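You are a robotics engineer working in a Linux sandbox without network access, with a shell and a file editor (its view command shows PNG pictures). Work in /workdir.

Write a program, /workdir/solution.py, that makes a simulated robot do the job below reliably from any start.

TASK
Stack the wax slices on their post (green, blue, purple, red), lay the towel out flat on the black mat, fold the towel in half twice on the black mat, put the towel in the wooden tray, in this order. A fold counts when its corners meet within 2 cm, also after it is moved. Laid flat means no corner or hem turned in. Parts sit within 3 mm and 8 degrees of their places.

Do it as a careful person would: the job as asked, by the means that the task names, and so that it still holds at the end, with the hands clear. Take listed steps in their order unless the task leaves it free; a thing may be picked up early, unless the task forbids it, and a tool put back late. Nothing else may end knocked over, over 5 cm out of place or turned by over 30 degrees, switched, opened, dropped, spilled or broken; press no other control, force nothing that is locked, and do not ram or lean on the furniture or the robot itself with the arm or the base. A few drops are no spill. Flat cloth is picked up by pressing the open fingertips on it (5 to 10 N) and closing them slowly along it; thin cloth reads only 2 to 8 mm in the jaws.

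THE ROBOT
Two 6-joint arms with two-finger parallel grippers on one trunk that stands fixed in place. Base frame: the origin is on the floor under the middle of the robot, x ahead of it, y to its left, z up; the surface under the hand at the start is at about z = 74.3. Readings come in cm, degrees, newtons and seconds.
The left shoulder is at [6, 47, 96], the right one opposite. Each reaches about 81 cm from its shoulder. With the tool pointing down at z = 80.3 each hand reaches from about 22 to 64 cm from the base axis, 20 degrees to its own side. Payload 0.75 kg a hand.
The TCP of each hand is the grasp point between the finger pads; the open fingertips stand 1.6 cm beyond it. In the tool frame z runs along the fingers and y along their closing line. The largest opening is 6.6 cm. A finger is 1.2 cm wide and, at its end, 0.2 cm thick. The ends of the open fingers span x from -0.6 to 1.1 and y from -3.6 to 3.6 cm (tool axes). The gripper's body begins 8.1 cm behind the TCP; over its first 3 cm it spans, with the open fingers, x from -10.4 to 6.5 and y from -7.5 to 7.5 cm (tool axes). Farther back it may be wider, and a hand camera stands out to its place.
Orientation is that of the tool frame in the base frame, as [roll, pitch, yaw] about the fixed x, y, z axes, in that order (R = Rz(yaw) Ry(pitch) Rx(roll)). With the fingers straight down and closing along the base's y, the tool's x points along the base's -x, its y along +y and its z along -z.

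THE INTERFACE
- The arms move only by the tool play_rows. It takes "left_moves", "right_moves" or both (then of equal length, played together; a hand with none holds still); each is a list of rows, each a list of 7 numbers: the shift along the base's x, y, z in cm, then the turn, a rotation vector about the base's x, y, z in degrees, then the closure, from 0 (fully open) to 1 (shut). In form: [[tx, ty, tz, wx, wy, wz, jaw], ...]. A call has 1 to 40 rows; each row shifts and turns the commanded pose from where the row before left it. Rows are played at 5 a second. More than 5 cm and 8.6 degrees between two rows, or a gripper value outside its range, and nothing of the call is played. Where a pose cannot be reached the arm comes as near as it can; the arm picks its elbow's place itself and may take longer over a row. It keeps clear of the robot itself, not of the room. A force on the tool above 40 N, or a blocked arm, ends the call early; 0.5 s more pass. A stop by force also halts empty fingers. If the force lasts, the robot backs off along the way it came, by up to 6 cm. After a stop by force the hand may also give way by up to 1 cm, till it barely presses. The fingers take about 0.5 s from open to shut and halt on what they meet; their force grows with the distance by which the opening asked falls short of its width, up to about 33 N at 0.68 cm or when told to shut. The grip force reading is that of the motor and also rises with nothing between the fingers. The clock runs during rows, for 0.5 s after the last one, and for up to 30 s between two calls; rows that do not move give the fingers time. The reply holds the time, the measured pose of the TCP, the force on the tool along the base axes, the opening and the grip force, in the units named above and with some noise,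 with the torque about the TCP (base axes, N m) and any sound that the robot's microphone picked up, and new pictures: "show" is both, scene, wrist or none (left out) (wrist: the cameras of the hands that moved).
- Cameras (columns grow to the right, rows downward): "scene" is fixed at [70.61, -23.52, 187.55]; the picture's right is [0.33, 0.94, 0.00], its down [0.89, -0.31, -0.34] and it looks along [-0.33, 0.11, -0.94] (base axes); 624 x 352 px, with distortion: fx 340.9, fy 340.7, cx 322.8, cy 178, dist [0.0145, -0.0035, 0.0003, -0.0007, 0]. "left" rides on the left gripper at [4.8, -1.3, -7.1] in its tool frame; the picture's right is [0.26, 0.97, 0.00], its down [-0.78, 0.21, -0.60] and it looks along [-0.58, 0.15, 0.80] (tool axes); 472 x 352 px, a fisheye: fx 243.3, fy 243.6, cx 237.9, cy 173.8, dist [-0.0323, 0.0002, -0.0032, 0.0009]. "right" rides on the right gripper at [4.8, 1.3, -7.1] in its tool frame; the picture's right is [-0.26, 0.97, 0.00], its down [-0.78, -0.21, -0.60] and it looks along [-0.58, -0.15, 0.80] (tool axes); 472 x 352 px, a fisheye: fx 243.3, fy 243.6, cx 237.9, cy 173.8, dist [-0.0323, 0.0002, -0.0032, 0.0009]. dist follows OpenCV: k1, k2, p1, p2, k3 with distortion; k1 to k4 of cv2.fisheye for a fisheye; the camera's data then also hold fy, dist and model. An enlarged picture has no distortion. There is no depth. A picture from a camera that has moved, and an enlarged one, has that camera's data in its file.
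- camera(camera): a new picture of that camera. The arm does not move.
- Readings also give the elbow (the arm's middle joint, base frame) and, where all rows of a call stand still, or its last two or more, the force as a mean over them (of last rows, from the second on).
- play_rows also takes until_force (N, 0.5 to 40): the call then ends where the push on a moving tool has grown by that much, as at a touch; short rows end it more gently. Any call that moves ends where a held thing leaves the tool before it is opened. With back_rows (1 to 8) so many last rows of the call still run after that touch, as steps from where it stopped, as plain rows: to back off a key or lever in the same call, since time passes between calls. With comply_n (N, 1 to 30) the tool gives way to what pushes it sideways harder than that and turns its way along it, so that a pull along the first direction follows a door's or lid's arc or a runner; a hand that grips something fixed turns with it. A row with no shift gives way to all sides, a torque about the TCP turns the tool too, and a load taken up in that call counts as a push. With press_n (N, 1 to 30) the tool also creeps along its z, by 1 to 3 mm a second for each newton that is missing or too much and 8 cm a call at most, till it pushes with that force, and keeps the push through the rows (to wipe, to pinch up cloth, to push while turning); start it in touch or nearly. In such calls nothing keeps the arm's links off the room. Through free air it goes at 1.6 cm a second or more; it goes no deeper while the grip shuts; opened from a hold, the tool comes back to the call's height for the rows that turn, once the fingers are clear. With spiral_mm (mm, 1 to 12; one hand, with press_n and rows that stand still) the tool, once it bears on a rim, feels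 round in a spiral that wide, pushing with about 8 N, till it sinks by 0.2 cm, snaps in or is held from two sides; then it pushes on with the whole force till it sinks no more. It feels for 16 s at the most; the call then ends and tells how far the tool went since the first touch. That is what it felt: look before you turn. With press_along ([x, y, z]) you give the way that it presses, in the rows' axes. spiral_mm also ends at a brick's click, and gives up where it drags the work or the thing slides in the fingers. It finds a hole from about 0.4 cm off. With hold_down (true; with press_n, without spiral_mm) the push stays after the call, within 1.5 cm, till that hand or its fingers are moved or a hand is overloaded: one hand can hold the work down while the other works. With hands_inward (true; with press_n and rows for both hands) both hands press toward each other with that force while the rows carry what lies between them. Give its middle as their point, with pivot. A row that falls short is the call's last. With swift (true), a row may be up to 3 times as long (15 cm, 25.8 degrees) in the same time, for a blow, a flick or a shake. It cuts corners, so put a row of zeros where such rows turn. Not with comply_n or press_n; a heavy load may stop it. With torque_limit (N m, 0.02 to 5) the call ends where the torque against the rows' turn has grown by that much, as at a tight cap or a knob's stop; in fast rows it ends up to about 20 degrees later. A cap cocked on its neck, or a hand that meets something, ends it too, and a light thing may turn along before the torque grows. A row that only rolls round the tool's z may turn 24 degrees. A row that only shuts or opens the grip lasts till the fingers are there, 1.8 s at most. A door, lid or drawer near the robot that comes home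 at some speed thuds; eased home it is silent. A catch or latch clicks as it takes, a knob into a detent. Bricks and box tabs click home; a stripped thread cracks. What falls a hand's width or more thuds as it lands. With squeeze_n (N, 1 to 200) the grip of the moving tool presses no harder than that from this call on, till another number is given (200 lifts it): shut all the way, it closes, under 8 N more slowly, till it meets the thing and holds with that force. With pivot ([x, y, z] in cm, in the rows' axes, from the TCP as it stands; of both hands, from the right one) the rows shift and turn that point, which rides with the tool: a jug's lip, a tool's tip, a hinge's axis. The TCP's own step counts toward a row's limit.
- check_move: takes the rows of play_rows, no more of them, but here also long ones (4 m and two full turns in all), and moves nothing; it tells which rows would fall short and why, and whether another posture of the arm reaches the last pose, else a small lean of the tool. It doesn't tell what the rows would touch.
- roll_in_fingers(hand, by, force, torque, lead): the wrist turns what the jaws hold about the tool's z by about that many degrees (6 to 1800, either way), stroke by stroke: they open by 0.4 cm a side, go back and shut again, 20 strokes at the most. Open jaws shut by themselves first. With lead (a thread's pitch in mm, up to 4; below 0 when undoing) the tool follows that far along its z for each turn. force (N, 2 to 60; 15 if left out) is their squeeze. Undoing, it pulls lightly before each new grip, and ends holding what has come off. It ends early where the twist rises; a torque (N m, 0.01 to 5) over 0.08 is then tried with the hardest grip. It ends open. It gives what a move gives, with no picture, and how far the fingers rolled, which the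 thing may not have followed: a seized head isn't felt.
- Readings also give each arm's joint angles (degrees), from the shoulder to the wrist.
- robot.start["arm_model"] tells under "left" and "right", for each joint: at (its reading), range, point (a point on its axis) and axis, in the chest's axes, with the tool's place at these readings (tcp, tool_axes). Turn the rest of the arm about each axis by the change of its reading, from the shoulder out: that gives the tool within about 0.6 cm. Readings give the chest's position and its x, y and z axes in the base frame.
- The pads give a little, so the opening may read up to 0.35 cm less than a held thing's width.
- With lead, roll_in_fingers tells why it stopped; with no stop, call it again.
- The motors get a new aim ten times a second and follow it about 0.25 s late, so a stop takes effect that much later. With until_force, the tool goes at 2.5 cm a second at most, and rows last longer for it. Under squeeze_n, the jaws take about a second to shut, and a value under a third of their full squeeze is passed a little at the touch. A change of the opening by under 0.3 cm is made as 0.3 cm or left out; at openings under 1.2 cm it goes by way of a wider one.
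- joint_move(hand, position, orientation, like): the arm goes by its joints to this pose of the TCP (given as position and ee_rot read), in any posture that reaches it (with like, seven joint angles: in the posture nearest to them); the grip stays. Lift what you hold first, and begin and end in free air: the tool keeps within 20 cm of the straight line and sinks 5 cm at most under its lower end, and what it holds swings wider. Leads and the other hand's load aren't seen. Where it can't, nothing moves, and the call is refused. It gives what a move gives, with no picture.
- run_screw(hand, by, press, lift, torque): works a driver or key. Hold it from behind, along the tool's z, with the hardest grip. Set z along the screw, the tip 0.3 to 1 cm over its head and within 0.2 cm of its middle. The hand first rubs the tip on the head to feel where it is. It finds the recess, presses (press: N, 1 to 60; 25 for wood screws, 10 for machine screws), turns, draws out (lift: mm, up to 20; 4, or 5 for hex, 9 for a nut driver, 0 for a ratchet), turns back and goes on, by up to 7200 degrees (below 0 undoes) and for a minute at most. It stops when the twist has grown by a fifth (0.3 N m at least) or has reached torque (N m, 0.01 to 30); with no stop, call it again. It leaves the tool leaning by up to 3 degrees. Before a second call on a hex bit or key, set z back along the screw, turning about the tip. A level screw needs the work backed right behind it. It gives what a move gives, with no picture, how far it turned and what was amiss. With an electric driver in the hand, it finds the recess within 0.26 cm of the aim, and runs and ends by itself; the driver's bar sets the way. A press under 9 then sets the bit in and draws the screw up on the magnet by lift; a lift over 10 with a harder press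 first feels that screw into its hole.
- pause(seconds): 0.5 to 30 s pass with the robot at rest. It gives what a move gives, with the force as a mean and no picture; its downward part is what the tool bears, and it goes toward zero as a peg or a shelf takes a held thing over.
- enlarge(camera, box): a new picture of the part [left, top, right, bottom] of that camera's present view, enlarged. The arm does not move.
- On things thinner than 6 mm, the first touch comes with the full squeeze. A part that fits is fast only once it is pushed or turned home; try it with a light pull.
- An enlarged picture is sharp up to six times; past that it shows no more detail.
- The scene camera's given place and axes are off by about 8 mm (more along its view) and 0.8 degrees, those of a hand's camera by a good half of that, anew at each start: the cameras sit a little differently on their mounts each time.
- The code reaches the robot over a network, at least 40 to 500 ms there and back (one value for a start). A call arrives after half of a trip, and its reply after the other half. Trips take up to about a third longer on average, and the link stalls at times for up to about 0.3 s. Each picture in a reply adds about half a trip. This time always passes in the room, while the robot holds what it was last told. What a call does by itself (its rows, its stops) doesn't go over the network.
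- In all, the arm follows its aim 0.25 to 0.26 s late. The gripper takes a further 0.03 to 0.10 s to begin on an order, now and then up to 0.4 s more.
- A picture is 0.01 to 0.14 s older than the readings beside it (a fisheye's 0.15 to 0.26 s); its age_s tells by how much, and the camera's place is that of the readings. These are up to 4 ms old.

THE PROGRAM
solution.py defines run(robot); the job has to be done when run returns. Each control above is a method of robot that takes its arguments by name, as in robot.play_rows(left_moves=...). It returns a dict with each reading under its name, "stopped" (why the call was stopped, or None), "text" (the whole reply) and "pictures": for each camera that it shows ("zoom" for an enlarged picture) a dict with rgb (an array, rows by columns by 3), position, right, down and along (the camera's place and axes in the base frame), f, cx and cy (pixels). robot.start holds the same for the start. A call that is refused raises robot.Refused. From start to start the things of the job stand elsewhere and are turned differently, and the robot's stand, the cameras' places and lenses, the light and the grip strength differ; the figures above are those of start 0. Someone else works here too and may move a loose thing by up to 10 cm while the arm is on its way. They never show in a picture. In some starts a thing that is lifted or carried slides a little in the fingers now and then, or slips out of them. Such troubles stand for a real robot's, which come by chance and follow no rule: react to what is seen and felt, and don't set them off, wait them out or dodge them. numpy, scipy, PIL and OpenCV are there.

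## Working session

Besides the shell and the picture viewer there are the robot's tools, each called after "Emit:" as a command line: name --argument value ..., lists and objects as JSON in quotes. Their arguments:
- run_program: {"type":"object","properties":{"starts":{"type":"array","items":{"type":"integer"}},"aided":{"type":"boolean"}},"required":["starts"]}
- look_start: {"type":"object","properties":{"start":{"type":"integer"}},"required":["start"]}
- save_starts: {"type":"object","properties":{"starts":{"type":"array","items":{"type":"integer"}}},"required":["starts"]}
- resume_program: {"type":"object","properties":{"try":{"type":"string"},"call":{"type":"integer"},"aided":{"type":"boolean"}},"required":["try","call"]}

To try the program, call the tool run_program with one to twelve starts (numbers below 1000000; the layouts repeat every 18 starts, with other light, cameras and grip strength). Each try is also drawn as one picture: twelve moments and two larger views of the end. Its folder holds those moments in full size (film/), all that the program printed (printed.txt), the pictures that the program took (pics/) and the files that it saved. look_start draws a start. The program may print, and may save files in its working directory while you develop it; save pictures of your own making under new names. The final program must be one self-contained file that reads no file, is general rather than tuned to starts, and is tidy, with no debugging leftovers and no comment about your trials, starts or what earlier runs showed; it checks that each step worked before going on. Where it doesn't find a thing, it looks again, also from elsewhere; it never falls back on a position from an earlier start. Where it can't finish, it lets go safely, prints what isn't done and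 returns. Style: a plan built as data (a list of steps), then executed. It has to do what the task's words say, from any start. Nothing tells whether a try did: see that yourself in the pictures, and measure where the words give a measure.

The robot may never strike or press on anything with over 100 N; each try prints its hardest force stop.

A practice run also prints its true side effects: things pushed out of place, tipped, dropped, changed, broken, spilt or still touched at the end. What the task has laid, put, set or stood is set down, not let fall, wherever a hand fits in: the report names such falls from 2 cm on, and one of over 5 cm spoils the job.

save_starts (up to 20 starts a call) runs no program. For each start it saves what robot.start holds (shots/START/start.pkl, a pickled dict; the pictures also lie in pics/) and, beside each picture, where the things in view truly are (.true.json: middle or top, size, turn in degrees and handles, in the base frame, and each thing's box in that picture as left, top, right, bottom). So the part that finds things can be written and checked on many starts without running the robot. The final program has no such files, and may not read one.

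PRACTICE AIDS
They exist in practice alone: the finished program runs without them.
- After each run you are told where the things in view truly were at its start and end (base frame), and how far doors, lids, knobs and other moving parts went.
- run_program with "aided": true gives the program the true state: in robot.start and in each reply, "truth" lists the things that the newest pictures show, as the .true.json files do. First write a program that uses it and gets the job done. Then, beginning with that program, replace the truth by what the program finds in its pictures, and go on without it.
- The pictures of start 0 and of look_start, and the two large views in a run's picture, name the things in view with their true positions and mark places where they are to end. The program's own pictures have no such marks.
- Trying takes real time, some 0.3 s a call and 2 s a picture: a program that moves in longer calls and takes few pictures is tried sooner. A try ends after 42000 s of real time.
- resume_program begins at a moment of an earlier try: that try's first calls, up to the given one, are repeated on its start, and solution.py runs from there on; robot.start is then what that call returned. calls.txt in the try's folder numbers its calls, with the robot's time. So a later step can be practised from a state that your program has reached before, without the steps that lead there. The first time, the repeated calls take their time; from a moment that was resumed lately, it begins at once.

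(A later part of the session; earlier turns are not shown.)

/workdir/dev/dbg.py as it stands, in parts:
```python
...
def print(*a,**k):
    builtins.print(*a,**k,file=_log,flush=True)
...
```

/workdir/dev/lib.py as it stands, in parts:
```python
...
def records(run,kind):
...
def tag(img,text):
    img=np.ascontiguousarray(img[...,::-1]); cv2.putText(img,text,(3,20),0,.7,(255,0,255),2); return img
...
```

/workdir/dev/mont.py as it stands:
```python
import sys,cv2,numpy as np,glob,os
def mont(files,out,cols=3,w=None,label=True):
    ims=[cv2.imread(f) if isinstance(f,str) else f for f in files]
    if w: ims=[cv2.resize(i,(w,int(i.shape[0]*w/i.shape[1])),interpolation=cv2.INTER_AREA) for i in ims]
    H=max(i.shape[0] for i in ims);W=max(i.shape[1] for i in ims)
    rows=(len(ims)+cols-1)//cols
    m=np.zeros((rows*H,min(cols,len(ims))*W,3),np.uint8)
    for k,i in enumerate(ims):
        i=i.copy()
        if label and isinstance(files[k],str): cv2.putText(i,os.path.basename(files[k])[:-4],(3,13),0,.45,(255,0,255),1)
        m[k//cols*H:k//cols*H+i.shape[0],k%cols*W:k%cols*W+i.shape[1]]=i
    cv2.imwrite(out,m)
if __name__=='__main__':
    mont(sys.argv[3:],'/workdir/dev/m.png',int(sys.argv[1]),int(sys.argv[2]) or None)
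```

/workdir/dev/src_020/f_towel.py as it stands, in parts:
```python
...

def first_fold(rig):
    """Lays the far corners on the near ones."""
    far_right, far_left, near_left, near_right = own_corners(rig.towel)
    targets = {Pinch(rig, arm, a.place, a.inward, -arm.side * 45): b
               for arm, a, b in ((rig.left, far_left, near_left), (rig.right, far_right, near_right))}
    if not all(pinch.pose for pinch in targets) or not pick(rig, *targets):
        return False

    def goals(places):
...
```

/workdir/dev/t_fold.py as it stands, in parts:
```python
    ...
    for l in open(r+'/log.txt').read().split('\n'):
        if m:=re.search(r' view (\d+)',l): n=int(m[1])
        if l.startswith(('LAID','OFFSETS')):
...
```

```bash
cd /workdir/dev; cat mkresume.py resume.py; for r in ../runs/020_*; do echo $r $(grep -A1 "STEP fold the towel once" $r/log.txt | grep -o "err \[[^]]*" | awk '{gsub(/\[/," ");print $2","$3}'); done; grep -B3 -h "op [12345]\.[0-9]* gf .*press_along" ../runs/019_*/log.txt ../runs/020_start6[0-9]/log.txt ../runs/020_start5*/log.txt ../runs/018_*/log.txt | grep -E "op (1\.[2-9]|[2-5]).*press_along" | sed 's/err \[[^]]*\]//; s/{.*}//' | cut -c1-200
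```

```text
# mkresume.py RUN CALL -> dev/resume.py
from lib import *
import re,base64,zlib
run,call=sys.argv[1],int(sys.argv[2]); run='/workdir/runs/'+run
if os.path.exists(run+'/state.pkl'):
    with open(run+'/state.pkl','rb') as f:
        start=pickle.load(f); state=None
        while True:
            try: s=pickle.load(f)
            except Exception: break
            if s['call']<=call: state=s
else:
    start=pickle.load(open(f"/workdir/shots/{run.split('start')[-1]}/start.pkl",'rb'))
    for p in start['pictures'].values(): p['rgb']=np.zeros_like(p['rgb'])
    log=open(run+'/log.txt').read(); M=records(run,'move'); calls=[int(c) for c in re.findall(r'#(\d+) t=',log)]
    num=lambda s:np.array([float(x) for x in re.findall(r'-?\d+\.\d*',s)])
    ce=[np.median(num(b).reshape(-1,3),0) for b in re.findall(r'camera errors (\[\[.*?\]\])',log,re.S)]
    m=num(re.search(r'^mat .*',log,re.M)[0])
    state=dict(scene_error=m[5:11],mat=(m[2:4],m[4]),arms={})
    for i,a in enumerate(('left','right')):
        r=[r for r,c in zip(M,calls) if c<=call and r['arm']==a][-1]
        state['arms'][a]=dict(joint_errors=m[11+6*i:17+6*i],camera_error=ce[i],command=r['cmds'][-1])
def plain(o):
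    if isinstance(o,np.ndarray): return ('nd',o.shape) if o.size>5000 else ('na',o.tolist())
    if isinstance(o,dict): return {k:plain(v) for k,v in o.items()}
    if isinstance(o,(list,tuple)): return [plain(v) for v in o]
    return o.item() if isinstance(o,np.generic) else o
start.pop('truth',None)
open('/workdir/dev/resume.py','w').write(f'''
_START={plain(start)!r}
_STATE={plain(state)!r}
def _un(o):
    if isinstance(o,tuple): return np.zeros(o[1],np.uint8) if o[0]=='nd' else np.array(o[1])
    if isinstance(o,dict): return {{k:_un(v) for k,v in o.items()}}
    return [_un(v) for v in o] if isinstance(o,list) else o
def resumed(robot):
    now=robot.start; robot=Spy(robot); robot.start=_un(_START); robot.calls={call}; rig=Rig(robot); s=_un(_STATE)
    rig.scene_error=s['scene_error']
    for a in rig.arms:
        a.__dict__.update(s['arms'][a.name]); a.command=Pose(**a.command); a.update(now)
    rig.mat=Rectangle(s['mat'][0],MAT_SIZE,s['mat'][1]); rig.extra=s.get('extra')
    return rig
''')

_START={'stopped': None, 'text': 'time_s: 0.0\nleft_position: [38.45, 27.92, 107.63]\nleft_ee_rot: [179.4, -1.0, 179.8]\nleft_wrist_force: [-0.3, 0.3, -1.0]\nleft_torque: [-0.02, -0.01, -0.03]\nleft_opening: 6.6\nleft_gripper_force: 0.1\nleft_joint angles: [30.5, 4.2, 0.0, 81.8, 0.0, 95.2, 30.3]\nleft_elbow: [13.0, 42.9, 125.49]\nright_position: [28.31, -5.55, 107.31]\nright_ee_rot: [-178.9, -0.6, -179.7]\nright_wrist_force: [-0.1, -0.8, 0.3]\nright_torque: [0.03, 0.0, -0.01]\nright_opening: 6.6\nright_gripper_force: 0.1\nright_joint angles: [61.7, 25.5, 0.0, 51.6, 0.1, 104.3, 61.3]\nright_elbow: [14.7, -30.89, 120.49]\nchest position: [-0.02, 0.01, 96.02]\nchest axes: [[1.0, 0.0, 0.0], [0.0, 1.0, 0.0], [0.0, 0.0, 1.0]]', 'time_s': 0.0, 'left_position': [38.45, 27.92, 107.63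], 'left_ee_rot': [179.4, -1.0, 179.8], 'left_wrist_force': [-0.3, 0.3, -1.0], 'left_torque': [-0.02, -0.01, -0.03], 'left_opening': 6.6, 'left_gripper_force': 0.1, 'left_joint angles': [30.5, 4.2, 0.0, 81.8, 0.0, 95.2, 30.3], 'left_elbow': [13.0, 42.9, 125.49], 'right_position': [28.31, -5.55, 107.31], 'right_ee_rot': [-178.9, -0.6, -179.7], 'right_wrist_force': [-0.1, -0.8, 0.3], 'right_torque': [0.03, 0.0, -0.01], 'right_opening': 6.6, 'right_gripper_force': 0.1, 'right_joint angles': [61.7, 25.5, 0.0, 51.6, 0.1, 104.3, 61.3], 'right_elbow': [14.7, -30.89, 120.49], 'chest position': [-0.02, 0.01, 96.02], 'chest axes': [[1.0, 0.0, 0.0], [0.0, 1.0, 0.0], [0.0, 0.0, 1.0]], 'pictures': {'scene': {'position': ('na', [72.47, -18.41, 185.35]), 'right': ('na', [0.1248, 0.9922, 0.0]), 'down': ('na', [0.9357, -0.1177, -0.3326]), 'along': ('na', [-0.33, 0.0415, -0.9431]), 'f': 395.7, 'cx': 322.8, 'cy': 178.0, 'fy': 395.4, 'dist': ('na', [0.0145, -0.0035, 0.0003, -0.0007, 0.0]), 'model': 'radial', 'age_s': 0.076, 'rgb': ('nd', (352, 624, 3))}, 'right': {'position': ('na', [23.58, -4.24, 114.48]), 'right': ('na', [0.2503, 0.968, -0.0199]), 'down': ('na', [0.7821, -0.1901, 0.5935]), 'along': ('na', [0.5707, -0.1641, -0.8046]), 'f': 243.3, 'cx': 237.9, 'cy': 173.8, 'fy': 243.6, 'dist': ('na', [-0.0323, 0.0002, -0.0032, 0.0009]), 'model': 'fisheye', 'age_s': 0.208, 'rgb': ('nd', (352, 472, 3))}, 'left': {'position': ('na', [33.72, 26.51, 114.77]), 'right': ('na', [-0.2529, 0.9674, 0.0151]), 'down': ('na', [0.7851, 0.1961, 0.5875]), 'along': ('na', [0.5654, 0.1605, -0.8091]), 'f': 243.3, 'cx': 237.9, 'cy': 173.8, 'fy': 243.6, 'dist': ('na', [-0.0323, 0.0002, -0.0032, 0.0009]), 'model': 'fisheye', 'age_s': 0.212, 'rgb': ('nd', (352, 472, 3))}}, 'arm_model': {'left': {'at': [30.47, 4.16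, 0.01, 81.84, 0.01, 95.18, 30.26], 'range': [[-175.0, 175.0], [-104.0, 70.0], [0.0, 0.0], [2.0, 178.0], [-175.0, 175.0], [-105.0, 126.0], [-175.0, 175.0]], 'point': [[6.0, 47.0, -4.8], [6.0, 47.0, 0.0], [6.0, 47.0, 0.0], [12.99, 42.89, 29.49], [30.19, 32.77, 30.89], [38.79, 27.71, 31.58], [38.6, 27.82, 21.11]], 'axis': [[0.0, 0.0, -1.0], [0.5071, 0.8619, 0.0], [0.0, 0.0, 0.0], [0.5071, 0.8619, 0.0], [-0.8598, 0.5059, -0.0698], [0.5071, 0.8619, -0.0001], [0.0178, -0.0104, 0.9998]], 'slides': [False, False, False, False, False, False, False], 'tcp': [38.44, 27.92, 11.61], 'tool_axes': [[-0.9999, 0.0028, 0.017], [0.0029, 0.9999, 0.0103], [-0.017, 0.0104, -0.9998]]}, 'right': {'at': [61.71, 25.45, 0.0, 51.58, 0.07, 104.26, 61.34], 'range': [[-175.0, 175.0], [-104.0, 70.0], [0.0, 0.0], [2.0, 178.0], [-175.0, 175.0], [-105.0, 126.0], [-175.0, 175.0]], 'point': [[6.0, -47.0, -4.8], [6.0, -47.0, 0.0], [6.0, -47.0, 0.0], [14.66, -30.91, 24.53], [23.89, -13.75, 29.02], [28.51, -5.17, 31.26], [28.39, -5.37, 20.79]], 'axis': [[0.0, 0.0, 1.0], [-0.8806, 0.4739, 0.0], [0.0, 0.0, 0.0], [-0.8806, 0.4739, 0.0], [0.4618, 0.8581, 0.2245], [-0.8807, 0.4737, 0.0011], [-0.0117, -0.0193, -0.9997]], 'slides': [False, False, False, False, False, False, False], 'tcp': [28.29, -5.55, 11.3], 'tool_axes': [[-0.9999, -0.0058, 0.011], [-0.006, 0.9998, -0.0192], [-0.0109, -0.0193, -0.9998]]}}}
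_STATE={'scene_error': ('na', [-0.59, -0.76, -0.11, 0.14, -0.4, -0.03]), 'mat': [('na', [48.53, -15.42]), -0.5193464784815395], 'arms': {'left': {'joint_errors': ('na', [-0.79, -0.44, -0.06, 0.43, -1.1, 3.27]), 'camera_error': ('na', [-0.09, 0.09, -0.005]), 'command': {'place': ('na', [29.537053982412687, 60.98012848722116, 101.79513687248486]), 'axes': ('na', [[-0.9125596621663722, -0.40842117137025985, -0.020664214559024823], [-0.40803915797332224, 0.9127370241628011, -0.020375727787170478], [0.027182872313623513, -0.01016225855700966, -0.9995788212811442]]), 'opening': 6.6}}, 'right': {'joint_errors': ('na', [-1.53, -0.34, -0.52, 2.34, 2.5, -1.49]), 'camera_error': ('na', [-0.74, -0.28500000000000003, 0.69]), 'command': {'place': ('na', [55.34247406504049, -25.17548354231825, 76.77372605820025]), 'axes': ('na', [[-0.27704453535715473, -0.94290018059731, 0.1848934148592069], [-0.8339896409297094, 0.33153448677436126, 0.4410738746527558], [-0.47718717947014483, -0.03200208600734523, -0.8782188008921845]]), 'opening': 0.0}}}}
def _un(o):
    if isinstance(o,tuple): return np.zeros(o[1],np.uint8) if o[0]=='nd' else np.array(o[1])
    if isinstance(o,dict): return {k:_un(v) for k,v in o.items()}
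    return [_un(v) for v in o] if isinstance(o,list) else o
def resumed(robot):
    now=robot.start; robot=Spy(robot); robot.start=_un(_START); robot.calls=40; rig=Rig(robot); s=_un(_STATE)
    rig.scene_error=s['scene_error']
    for a in rig.arms:
        a.__dict__.update(s['arms'][a.name]); a.command=Pose(**a.command); a.update(now)
    rig.mat=Rectangle(s['mat'][0],MAT_SIZE,s['mat'][1]); rig.extra=s.get('extra')
    return rig
../runs/020_start54 1.65,2.43 1.82,2.25 1.87,2.87 1.8,2.36
../runs/020_start55 0.94,2.1 1.44,2.4
../runs/020_start57 2.01,1.97
../runs/020_start58 1.13,2.23 1.35,2.45 1.62,2.78 1.66,2.86 1.64,2.94 0.84,1.91 1.45,2.78 1.79,3.17
../runs/020_start61 1.66,2.47 1.14,1.52 2.1,2.15 1.61,2.23
../runs/020_start63 1.68,1.94 1.69,2.01
../runs/020_start65 0.88,2.07 1.19,1.69 1.48,2.39
../runs/020_start66 1.72,2.2 1.5,1.87 1.23,1.84 1.58,2.17
../runs/020_start68 1.4,1.97 1.35,2.2 1.32,1.62 1.36,2.18
../runs/020_start69 1.51,2.16
../runs/020_start70 1.37,1.75 1.29,1.54 1.25,1.74
../runs/020_start71 2.14,1.89 2.07,2.28
  #528 t=792.8 rt=3840 r n=7 at [ 41.59 -21.05  74.58] f=1 l=4  F [-12.2 -14.2  11. ] op 2.75 gf 33.1  
  #507 t=945.4 rt=4347 r n=7 at [ 55.73 -25.95  74.69] f=-183 l=17  F [2.6 1.4 0.9] op 2.77 gf 0.1  ['stopped in row 7 (right hand): the force on the tool passed its limit at 40 N (the readings are fr
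  #413 t=704.4 rt=3303 l n=7 at [34.42 11.2  74.57] f=30 l=8  F [1.1 1.2 6.1] op 2.95 gf 22.9  ['stopped in row 5 (left hand): the force on the tool passed its limit at 46 N (the readings are from aft
  #329 t=643.8 rt=3282 r n=7 at [ 59.24 -31.06  74.85] f=24 l=9  F [ 8.3 -5.5 12.9] op 2.49 gf 30.2  
  #157 t=218.2 rt=1006 l n=7 at [64.25 21.71 74.8 ] f=-156 l=20  F [0.3 0.9 1.8] op 3.4 gf 0.0  ['stopped in row 6 (left hand): the force on the tool passed its limit at 44 N (the readings are from af
  #265 t=444.8 rt=2581 r n=7 at [ 66.81 -20.97  74.77] f=3 l=25  F [-14.6 -11.1  16.5] op 2.59 gf 24.3  
  #222 t=349.1 rt=2063 r n=7 at [ 52.96 -17.82  76.06] f=89 l=1  F [ 1.9 -0.1  8.9] op 1.25 gf 31.1  
  #41 t=71.8 rt=198 r n=7 at [ 24.29 -19.6   75.58] f=-51 l=5  F [-1.   0.8  2.3] op 4.0 gf 0.0  ["right hand out of reach, approached as far as the arm can: row 1 (row 1: the arm would meet the robot
  #42 t=72.8 rt=203 r n=6 at [ 24.27 -19.64  75.45] f=-51 l=5  F [-0.5  0.8  2.7] op 4.0 gf 0.0  ["right hand out of reach, approached as far as the arm can: row 1 (row 1: the arm would meet the robot
  #51 t=84.7 rt=254 r n=7 at [ 24.34 -18.65  76.22] f=-51 l=9  F [-1.1 -3.5  3.3] op 5.17 gf 0.0  ["right hand out of reach, approached as far as the arm can: row 1 (row 1: the arm would meet the robo
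  #52 t=85.8 rt=258 r n=6 at [ 24.36 -18.6   76.19] f=-50 l=10  F [ 0.  -3.   3.1] op 5.17 gf 0.1  ["right hand out of reach, approached as far as the arm can: row 1 (row 1: the arm would meet the rob
  #101 t=199.4 rt=739 r n=7 at [ 44.56 -30.52  74.67] f=-190 l=4  F [-13.9 -14.2  13.5] op 3.26 gf 29.0  
  #586 t=1184.2 rt=6242 l n=7 at [ 32.94 -12.58  74.8 ] f=-93 l=29  F [ 1.3 -1.3  0.7] op 1.37 gf 0.1  ['stopped in row 4 (left hand): the force on the tool passed its limit at 40 N (the readings are 
```

```bash
cd /workdir/dev; cat > t58.py <<'E'
from lib import *
import re
ims=[]
for run,ks in (('020_start58',(0,5,4)),('020_start65',(0,1))):
    L=open('/workdir/runs/'+run+'/log.txt').read().split('STEP fold the towel once')
    R=records('/workdir/runs/'+run,'view')
    V={r['n']:r for r in R if r['by'][0]=='first_fold'}
    for k in ks:
        t=L[k+1][:L[k+1].index('OFFSETS')+80]; ns=[int(n) for n in re.findall(r'view (\d+)',t) if int(n) in V][:2]
        print(run[-2:],k,L[k].split('\n')[-2])
        ls=t[:t.index('TARGET')].split('\n')
        for l in ls[-8:-2]: print('   ',l[:135])
        if k!=5: ims+=[tag(cv2.resize(R[ns[0]-4]['view'].rgb,(472,352)),'laid')]+[tag(V[n]['view'].rgb,f'{run[-2:]} {k}') for n in ns]
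mont(ims,'m.png',3)
E
python3 -W ignore t58.py
```

```text
58 0 LAID [[35.0, 15.7, 74.9], [62.3, 14.9, 75.7], [64.8, -19.4, 75.1], [36.9, -19.9, 74.6]] 1.0
      #249 t=408.4 rt=2477 l n=3 at [61.46 13.63 76.92] f=-42 l=28 err [ 0.04  0.12 -1.75  0.57  0.38 -0.03] F [12.1 -5.7 -3.9] op 0.27 gf 
      #249 t=408.4 rt=2477 r n=3 at [ 64.26 -16.74  76.75] f=44 l=28 err [ 0.14 -0.07 -1.92 -0.18  0.76 -0.21] F [11.7  4.4 -3.4] op 0.23 g
    HOLD 0 left [-2.16 -1.84] [-0.67 -0.74] 0.27
    HOLD 0 right [-1.82  2.11] [-0.69  0.72] 0.23
      #250 t=413.2 rt=2520 l n=21 at [40.12 14.91 77.71] f=-148 l=19 err [-0.1  -0.47  1.3   0.09  3.1  -1.21] F [ 5.9 -5.3 -3.4] op 0.26 g
      #250 t=413.2 rt=2520 r n=21 at [ 41.5  -16.54  77.88] f=-220 l=20 err [-0.09  0.39  1.45  0.74  2.57  1.25] F [ 6.   5.1 -3.1] op 0.2
58 5 LAID [[35.7, 15.2, 74.6], [63.6, 13.6, 75.1], [61.9, -21.3, 75.0], [34.1, -20.6, 74.6]] 1.0
      #984 t=1651.7 rt=9005 l n=3 at [63.2  11.72 76.6 ] f=-42 l=34 err [ 0.01  0.04 -2.06  0.39  0.59 -0.03] F [12.5 -4.5 -4.8] op 0.23 gf
      #984 t=1651.7 rt=9005 r n=3 at [ 61.02 -18.97  76.9 ] f=42 l=18 err [-0.01 -0.1  -1.77 -0.43  0.81 -0.02] F [ 9.1  3.2 -3.9] op 0.23 
    HOLD 0 left [-1.91 -1.82] [-0.67 -0.74] 0.23
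    HOLD 0 right [-2.    2.35] [-0.66  0.75] 0.23
      #985 t=1656.5 rt=9035 l n=21 at [40.78 14.47 77.94] f=-147 l=20 err [-0.   -0.31  1.57 -0.66  2.98 -0.89] F [ 5.6 -5.7 -3.3] op 0.23 
      #985 t=1656.5 rt=9035 r n=21 at [ 39.42 -17.32  78.02] f=-224 l=21 err [0.28 0.38 1.51 1.02 2.21 1.25] F [ 5.6  7.2 -3.4] op 0.21 gf 
58 4 LAID [[35.5, 14.8, 74.6], [62.9, 15.1, 74.9], [62.7, -19.5, 74.7], [35.7, -20.9, 75.1]] 0.99
      #740 t=1261.2 rt=7233 l n=3 at [62.23 13.65 76.43] f=-32 l=26 err [ 0.02  0.18 -2.22  0.26  0.85  0.09] F [ 9.3 -3.2 -4. ] op 0.26 gf
      #740 t=1261.2 rt=7233 r n=3 at [ 61.49 -17.31  76.68] f=46 l=22 err [-0.21 -0.19 -1.98 -0.49  0.89 -0.2 ] F [ 5.5  2.4 -4. ] op 0.21 
    HOLD 0 left [-1.75 -2.45] [-0.53 -0.85] 0.26
    HOLD 0 right [-2.24  2.09] [-0.72  0.69] 0.21
      #741 t=1266.0 rt=7274 l n=21 at [41.01 14.01 77.74] f=-145 l=19 err [ 0.19 -0.26  1.38  0.22  3.28 -0.54] F [ 6.7 -5.4 -3.6] op 0.23 
      #741 t=1266.0 rt=7274 r n=21 at [ 40.96 -17.68  78.11] f=-223 l=21 err [0.37 0.18 1.63 0.89 2.42 0.81] F [ 6.2  4.9 -4.4] op 0.21 gf 
65 0 LAID [[40.0, 15.4, 74.6], [67.6, 12.4, 74.8], [66.4, -21.3, 75.0], [39.0, -20.7, 74.7]] 0.99
      #266 t=446.0 rt=2593 l n=3 at [66.17 10.11 76.38] f=-31 l=41 err [ 0.04 -0.04 -2.29  0.4   0.68 -0.3 ] F [12.9 -6.1 -6.6] op 0.22 gf 
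      #266 t=446.0 rt=2593 r n=3 at [ 65.64 -18.68  76.66] f=4 l=25 err [-0.48  0.21 -2.   -0.64  1.58  0.33] F [ 0.7  0.5 -4.3] op 0.22 gf
    HOLD 0 left [-1.68 -2.16] [-0.51 -0.86] 0.22
    HOLD 0 right [-0.98  2.65] [-0.07  1.  ] 0.22
      #267 t=452.1 rt=2657 l n=27 at [43.53 13.48 77.96] f=-160 l=20 err [-0.11 -0.45  1.53  0.31  3.65 -0.61] F [ 6.9 -7.5 -2.9] op 0.22 g
      #267 t=452.1 rt=2657 r n=27 at [ 43.29 -16.91  78.57] f=-197 l=20 err [ 0.34  0.44  2.08 -1.05  4.84  0.8 ] F [ 7.6  6.2 -3.9] op 0.2
65 1 LAID [[38.2, 15.9, 74.6], [65.9, 15.8, 74.6], [66.9, -19.4, 75.5], [39.7, -20.1, 74.6]] 1.0
      #359 t=603.9 rt=3560 l n=3 at [65.51 13.49 76.48] f=-10 l=31 err [-0.06 -0.16 -2.19  0.35  0.84 -0.06] F [14.1 -8.7 -3.6] op 0.3 gf 2
      #359 t=603.9 rt=3560 r n=3 at [ 66.35 -15.46  76.53] f=17 l=31 err [-0.17  0.06 -2.13 -0.26  0.96 -0.18] F [ 8.2  4.4 -4.4] op 0.3 gf
    HOLD 0 left [-1.18 -2.46] [-0.17 -0.99] 0.3
    HOLD 0 right [-1.35  2.46] [-0.29  0.96] 0.3
      #360 t=610.0 rt=3612 l n=27 at [41.77 13.78 78.13] f=-168 l=20 err [-0.34 -1.25  1.69  0.82  3.59 -1.73] F [  7.5 -11.1  -3.3] op 0.3
      #360 t=610.0 rt=3612 r n=27 at [ 43.24 -15.3   78.24] f=-192 l=20 err [-0.47  1.39  1.77 -0.56  3.73  2.05] F [ 4.9 10.6 -4.2] op 0.3
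```

View /workdir/dev/m.png

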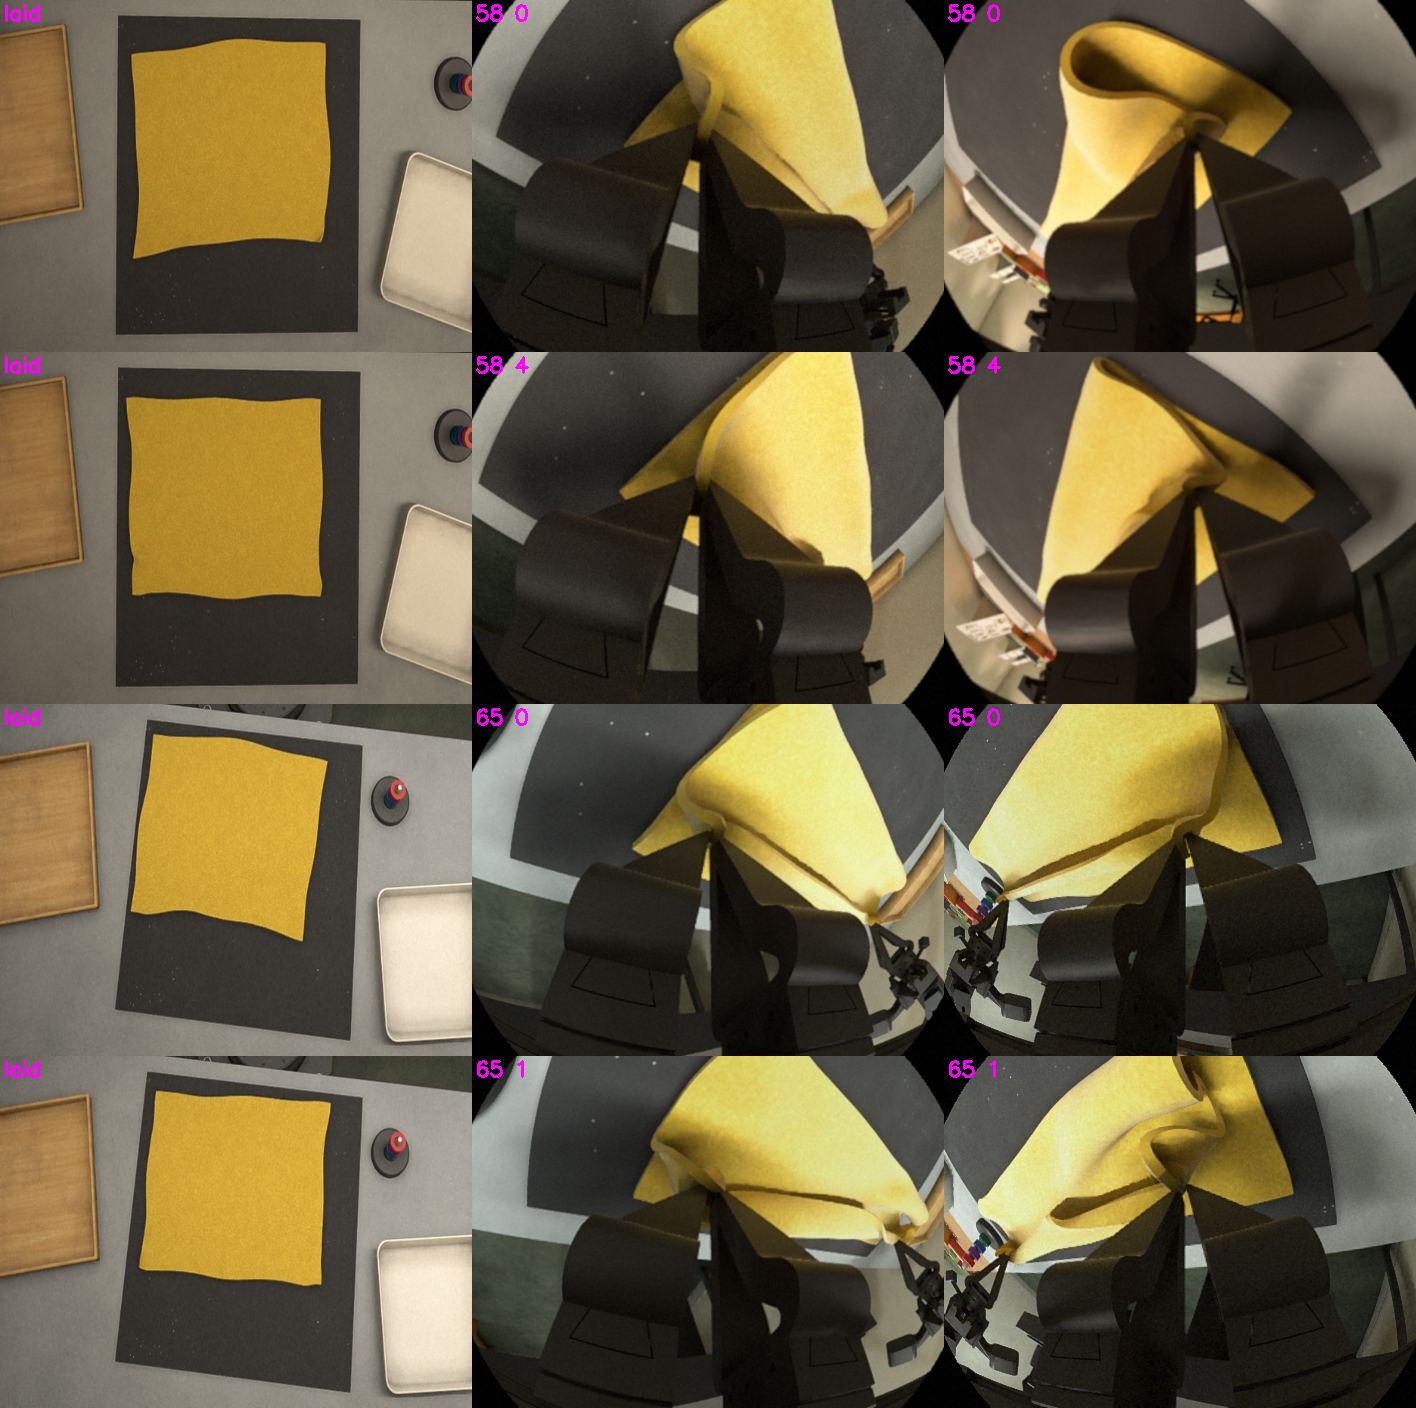

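```bash
cd /workdir; wc -l src/*.py; cat src/b_arms.py
```

```text
  161 src/a_geom.py
  303 src/b_arms.py
  165 src/c_calib.py
  109 src/d_outline.py
  110 src/d_tips.py
  281 src/e_slices.py
  503 src/f_towel.py
   59 src/g_plan.py
 1691 total


# ---------------------------------------------------------------- arms

FULL_OPENING = 6.6
FINGERTIPS = np.array([0.3, 0.0, 1.6])      # the middle between the fingertips, in the tool frame
HAND_BOXES = np.array([[[-1.2, -3.5, -4.0], [1.2, 3.5, 0.0]],          # from FINGERTIPS, in the tool frame
                       [[-2.8, -5.5, -9.7], [2.8, 5.5, -4.0]],
                       [[-10.7, -7.5, -15.0], [6.5, 7.5, -8.7]]])
MAX_ROWS = 40
SPARE_REACH = 1.5


def tool_axes(facing, lean=0.0):
    """Fingers down, closing square to the bearing `facing`, their tips swung toward it by `lean`."""
    return turn(UP * facing) @ turn([0, -lean, 0]) @ np.diag([-1.0, 1.0, -1.0])


class Pose:
    """Place of the middle between the fingertips, axes of the tool and opening of the jaws."""

    def __init__(self, place, axes, opening):
        self.place, self.axes, self.opening = np.array(place, float), axes, opening

    @property
    def tcp(self):
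        return self.place - self.axes @ FINGERTIPS

    @property
    def facing(self):
        return bearing(self.axes[:, 1]) - 90

    def but(self, place=None, axes=None, opening=None, shift=(0, 0, 0)):
        return Pose((self.place if place is None else np.array(place, float)) + shift,
                    self.axes if axes is None else axes,
                    self.opening if opening is None else opening)

    def moved(self, change):
        return self.but(shift=change[:3], axes=turn(change[3:]) @ self.axes)

    def tipped(self, toward, angle):
        """The pose with the fingers swung toward a level direction."""
        return self.but(axes=turn(angle * np.cross(at_height(toward, 0), UP)) @ self.axes)

    def backed(self, distance):
        return self.but(shift=-distance * self.axes[:, 2])

    def clearance(self, points):
        """The least distance from the hand to any of the points."""
        local, boxes = ((points - self.place) @ self.axes)[:, None], HAND_BOXES.copy()
        boxes[0, :, 1] *= max(self.opening, 4) / FULL_OPENING
        return np.maximum(boxes[:, 0] - local, local - boxes[:, 1]).max(-1).min()

    def change_from(self, other):
        return np.r_[self.place - other.place, turn_vector(self.axes @ other.axes.T)]


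class Arm:
    """One arm: its build, the errors of its readings, and what it was last told."""

    def __init__(self, name, start):
        self.name, self.side = name, 1 if name == "left" else -1
        model = start["arm_model"][name]
        points = np.array(model["point"], float)
        self.shoulder = points[1] + start["chest position"]
        self.upper, self.fore = length(points[3] - points[1]), length(points[5] - points[3])
        self.tool = length(model["tcp"] - points[5])
        self.joint_errors, self.camera_error = np.zeros(6), np.zeros(3)
        self.update(start)
        camera = View(start["pictures"][name])
        self.camera_place = (camera.position - self.reading.place) @ self.reading.axes
        self.camera_axes = self.reading.axes.T @ camera.axes
        self.command = self.reading.but(opening=FULL_OPENING)

    def update(self, reply):
        axes = Rotation.from_euler("xyz", reply[self.name + "_ee_rot"], degrees=True).as_matrix()
        self.reading = Pose(reply[self.name + "_position"] + axes @ FINGERTIPS, axes,
                            reply[self.name + "_opening"])
        self.force = np.array(reply[self.name + "_wrist_force"], float)

    @property
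    def pose(self):
        """Where the fingertips are."""
        return self.to_true(self.reading)

    @property
    def aim(self):
        """Where the fingertips were told to be."""
        return self.to_true(self.command)

    def take_up_lag(self):
        """Counts further moves from where the hand has really got to."""
        self.command = self.reading.but(opening=self.command.opening)

    def to_true(self, pose):
        return pose.moved(self.jacobian(pose) @ self.joint_errors)

    def to_reading(self, pose):
        guess = pose.moved(-self.jacobian(pose) @ self.joint_errors)
        return pose.moved(-self.jacobian(guess) @ self.joint_errors)

    def outward(self, place):
        """Bearing from the shoulder to a place."""
        return bearing(np.asarray(place[:2]) - self.shoulder[:2])

    def swing(self, pose):
        """How far the hand is turned about the vertical against the arm."""
        return wrap(pose.facing - self.outward(pose.place))

    def wrist(self, pose):
        return pose.tcp - self.tool * pose.axes[:, 2]

    def elbow(self, wrist):
        reach = wrist - self.shoulder
        spread = (self.upper ** 2 + reach @ reach - self.fore ** 2) / (2 * self.upper * length(reach))
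        rise = math.asin(unit(reach)[2]) + math.acos(min(spread, 1))
        return self.shoulder + self.upper * (math.cos(rise) * unit(at_height(reach, 0)) + math.sin(rise) * UP)

    def spare_reach(self, pose):
        """How much farther from the shoulder the wrist could go at its height."""
        reach = self.wrist(pose) - self.shoulder
        lowest = math.radians(10)
        if reach[2] > (self.upper + self.fore) * math.sin(lowest):
            limit = math.sqrt(max((self.upper + self.fore) ** 2 - reach[2] ** 2, 0))
        else:
            drop = self.upper * math.sin(lowest) - reach[2]
            limit = self.upper * math.cos(lowest) + math.sqrt(max(self.fore ** 2 - drop ** 2, 0))
        return limit - length(reach[:2])

    def strain(self, pose, spare=SPARE_REACH):
        """Zero for an easy pose; grows toward a stretched arm, a straight wrist and the last joint's ends."""
        pose = pose.moved(-self.jacobian(pose) @ self.joint_errors)
        wrist, (_, closing, along) = self.wrist(pose), pose.axes.T
        forearm = unit(wrist - self.elbow(wrist))
        hinge = np.cross(forearm, along)
        bend = bearing([forearm @ along, length(hinge)])
        droop = math.degrees(math.asin(np.clip(hinge @ unit(np.cross(UP, forearm)), -1, 1)))
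        roll = self.swing(pose) + wrap(bearing([hinge @ closing, np.cross(closing, hinge) @ along]) - self.swing(pose))
        return (max(spare - self.spare_reach(pose), 0) + max(17 - bend, 4 - droop, 0) / 4
                + max(abs(roll) - 160, abs(self.swing(pose)) - 160, 0) / 8)

    def reaching(self, place, opening, facing=None, lean=0.0, most=90.0, spare=2.5):
        """The pose at a place whose lean is the nearest to `lean` that the arm takes with ease."""
        facing = self.outward(place) if facing is None else facing
        leans = sorted(np.arange(0, max(most, lean) + 1, 2.0), key=lambda angle: abs(angle - lean))
        return self.easiest((Pose(place, tool_axes(facing, angle), opening) for angle in leans), spare)

    def within_reach(self, pose, spare):
        """The pose, tipped from or toward the shoulder as far as it takes to reach it."""
        out = heading(self.outward(pose.place))
        return self.easiest((pose.tipped(out, angle) for angle in sorted(range(-40, 41, 2), key=abs)), spare)

    def easiest(self, poses, spare):
        """The first of the poses that is no strain, else the one that is the least."""
        strains = {}
        for pose in poses:
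            strains[pose] = self.strain(pose, spare)
            if strains[pose] == 0:
                break
        return min(strains, key=strains.get)

    def viewing(self, point, distance, swing=0.0, lean=0):
        """A pose in which the hand's camera has a point at that distance in the free part of its picture."""
        sight = self.camera_place + distance * unit([-0.22, 0, 1])
        turns = (tool_axes(self.outward(point) + swing, angle)
                 for angle in sorted(range(0, 70, 2), key=lambda angle: abs(angle - lean)))
        return self.easiest((Pose(point - axes @ sight, axes, FULL_OPENING) for axes in turns), 3.0)

    def jacobian(self, pose):
        """Shift (cm) and turn (degrees) of the fingertips for one degree of each joint."""
        wrist = self.wrist(pose)
        elbow = self.elbow(wrist)
        across, forearm, along = unit(np.cross(UP, wrist - self.shoulder)), unit(wrist - elbow), pose.axes[:, 2]
        axes = np.array([UP, across, across, forearm, unit(np.cross(forearm, along) + 0.05 * across), along])
        points = np.array([self.shoulder, self.shoulder, elbow, wrist, wrist, wrist])
        return np.vstack([np.radians(np.cross(axes, pose.place - points)).T, axes.T])

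    def reading_at(self, view):
        """The reading of the fingertips that belongs to an uncorrected picture of the hand's camera."""
        axes = view.axes @ self.camera_axes.T
        return Pose(view.position - axes @ self.camera_place, axes, self.reading.opening)

    def camera_at(self, view, pose):
        """A picture with its camera put where it is when the fingertips have the given pose."""
        view = copy.copy(view)
        view.position = pose.place + pose.axes @ (self.camera_place + self.camera_error)
        view.axes = pose.axes @ self.camera_axes
        return view


class Leg:
    """A straight move between two poses that turns the wrist the way its range allows."""

    def __init__(self, arm, start, end):
        self.start, self.end = start, end
        self.spin = UP * (arm.swing(end) - arm.swing(start) + arm.outward(end.place) - arm.outward(start.place))
        self.tip = turn_vector(turn(-self.spin) @ end.axes @ start.axes.T)

    def rows(self, step, spin):
        return max(math.ceil(max(length(self.end.place - self.start.place) / step,
                                 length(self.spin + self.tip) / spin) - 0.01), 1)

    def at(self, part):
        return self.end.but(shift=(part - 1) * (self.end.place - self.start.place),
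                            axes=turn(part * self.spin) @ turn(part * self.tip) @ self.start.axes)


def cut_into_rows(paths, step, spin, spare):
    """The arms' paths, brought within reach, in steps of at most so many centimetres and degrees."""
    tracks = {arm: [arm.aim] for arm in paths}
    for goals in zip(*paths.values()):
        legs = [Leg(arm, tracks[arm][-1], arm.within_reach(goal, spare)) for arm, goal in zip(paths, goals)]
        count = max(leg.rows(step, spin) for leg in legs)
        for track, leg in zip(tracks.values(), legs):
            track += [leg.at(row / count) for row in range(1, count + 1)]
    return {arm: track[1:] for arm, track in tracks.items()}


def fell_short(reply):
    """The number of the row at which a move ended out of reach, or 0."""
    found = re.search(r"out of reach.*?row (\d+)", reply["text"])
    return int(found[1]) if found else 0


class Rig:
    """The robot: plays waypoints as rows and takes pictures with corrected cameras."""

    def __init__(self, robot):
        self.robot = robot
        self.arms = self.left, self.right = Arm("left", robot.start), Arm("right", robot.start)
        self.lenses = {name: View(picture) for name, picture in robot.start["pictures"].items()}
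        self.scene_error = np.zeros(6)
        self.mat = self.post = self.tub_rim = self.tray = self.towel = None
        self.obstacles = {}
        self.bunches, self.covered = {}, {}

    def follow(self, paths, step=4.0, spin=7.5, **options):
        """Moves arms through equally long lists of poses; returns why it stopped early, or None."""
        spare = SPARE_REACH
        paths = cut_into_rows(paths, step, spin, spare)
        while any(paths.values()):
            paths = cut_into_rows(paths, 4.7, 8.0, spare)
            reply = self.play({arm: [arm.to_reading(pose) for pose in path[:MAX_ROWS]]
                               for arm, path in paths.items()}, **options)
            short_row = fell_short(reply)
            spare += 1.5 * bool(short_row)
            if reply["stopped"] or spare > 5:
                return reply["stopped"] or "out of reach"
            paths = {arm: path[short_row:] or path[-1:] if short_row else path[MAX_ROWS:]
                     for arm, path in paths.items()}
        return None

    def other(self, arm):
        return self.arms[arm is self.left]

    def clearance(self, pose, *more_obstacles):
        return min(map(pose.clearance, (*self.obstacles.values(), *more_obstacles)), default=math.inf)

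    def easiest(self, arm, poses, *more_obstacles):
        """The first of the poses that is no strain and has room, else the one that comes nearest to that."""
        flaws = {}
        for pose in poses:
            room = min(self.clearance(pose.backed(distance), *more_obstacles) for distance in (0, 5))
            flaws[pose] = arm.strain(pose) + max(1.5 - room, 0)
            if flaws[pose] == 0:
                break
        return min(flaws, key=flaws.get)

    def go(self, arm, *poses, **options):
        return self.follow({arm: poses}, **options)

    def play(self, commands, **options):
        rows = {}
        for arm, poses in commands.items():
            rows[arm.name + "_moves"] = [
                [*map(float, b.tcp - a.tcp), *map(float, b.change_from(a)[3:]),
                 float(np.clip(1 - b.opening / FULL_OPENING, 0, 1))]
                for a, b in zip([arm.command, *poses], poses)]
        reply = self.robot.play_rows(**rows, **options)
        self.reply = reply
        stopped = reply["stopped"] or fell_short(reply)
        for arm in self.arms:
            arm.update(reply)
        for arm, poses in commands.items():
            arm.command = arm.reading.but(opening=poses[-1].opening) if stopped else poses[-1]
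        return reply

    def look(self, arm=None, at=None):
        """A picture of an arm's camera or the scene camera, enlarged round the points `at` if given."""
        name = arm.name if arm else "scene"
        if at is None:
            view = View(self.robot.camera(camera=name)["pictures"][name])
        else:
            lens = self.lenses[name]
            lens = arm.camera_at(lens, arm.pose) if arm else lens.moved(self.scene_error)
            pixels, size = lens.project(np.reshape(at, (-1, 3))), np.array(lens.rgb.shape[1::-1])
            low = np.clip(pixels.min(0), 0, size - 40)
            box = [*map(int, low), *map(int, np.clip(pixels.max(0), low + 40, size))]
            view = View(self.robot.enlarge(camera=name, box=box)["pictures"]["zoom"])
        if arm is None:
            return view.moved(self.scene_error)
        arm.reading = arm.reading_at(view)
        return arm.camera_at(view, arm.pose)
```

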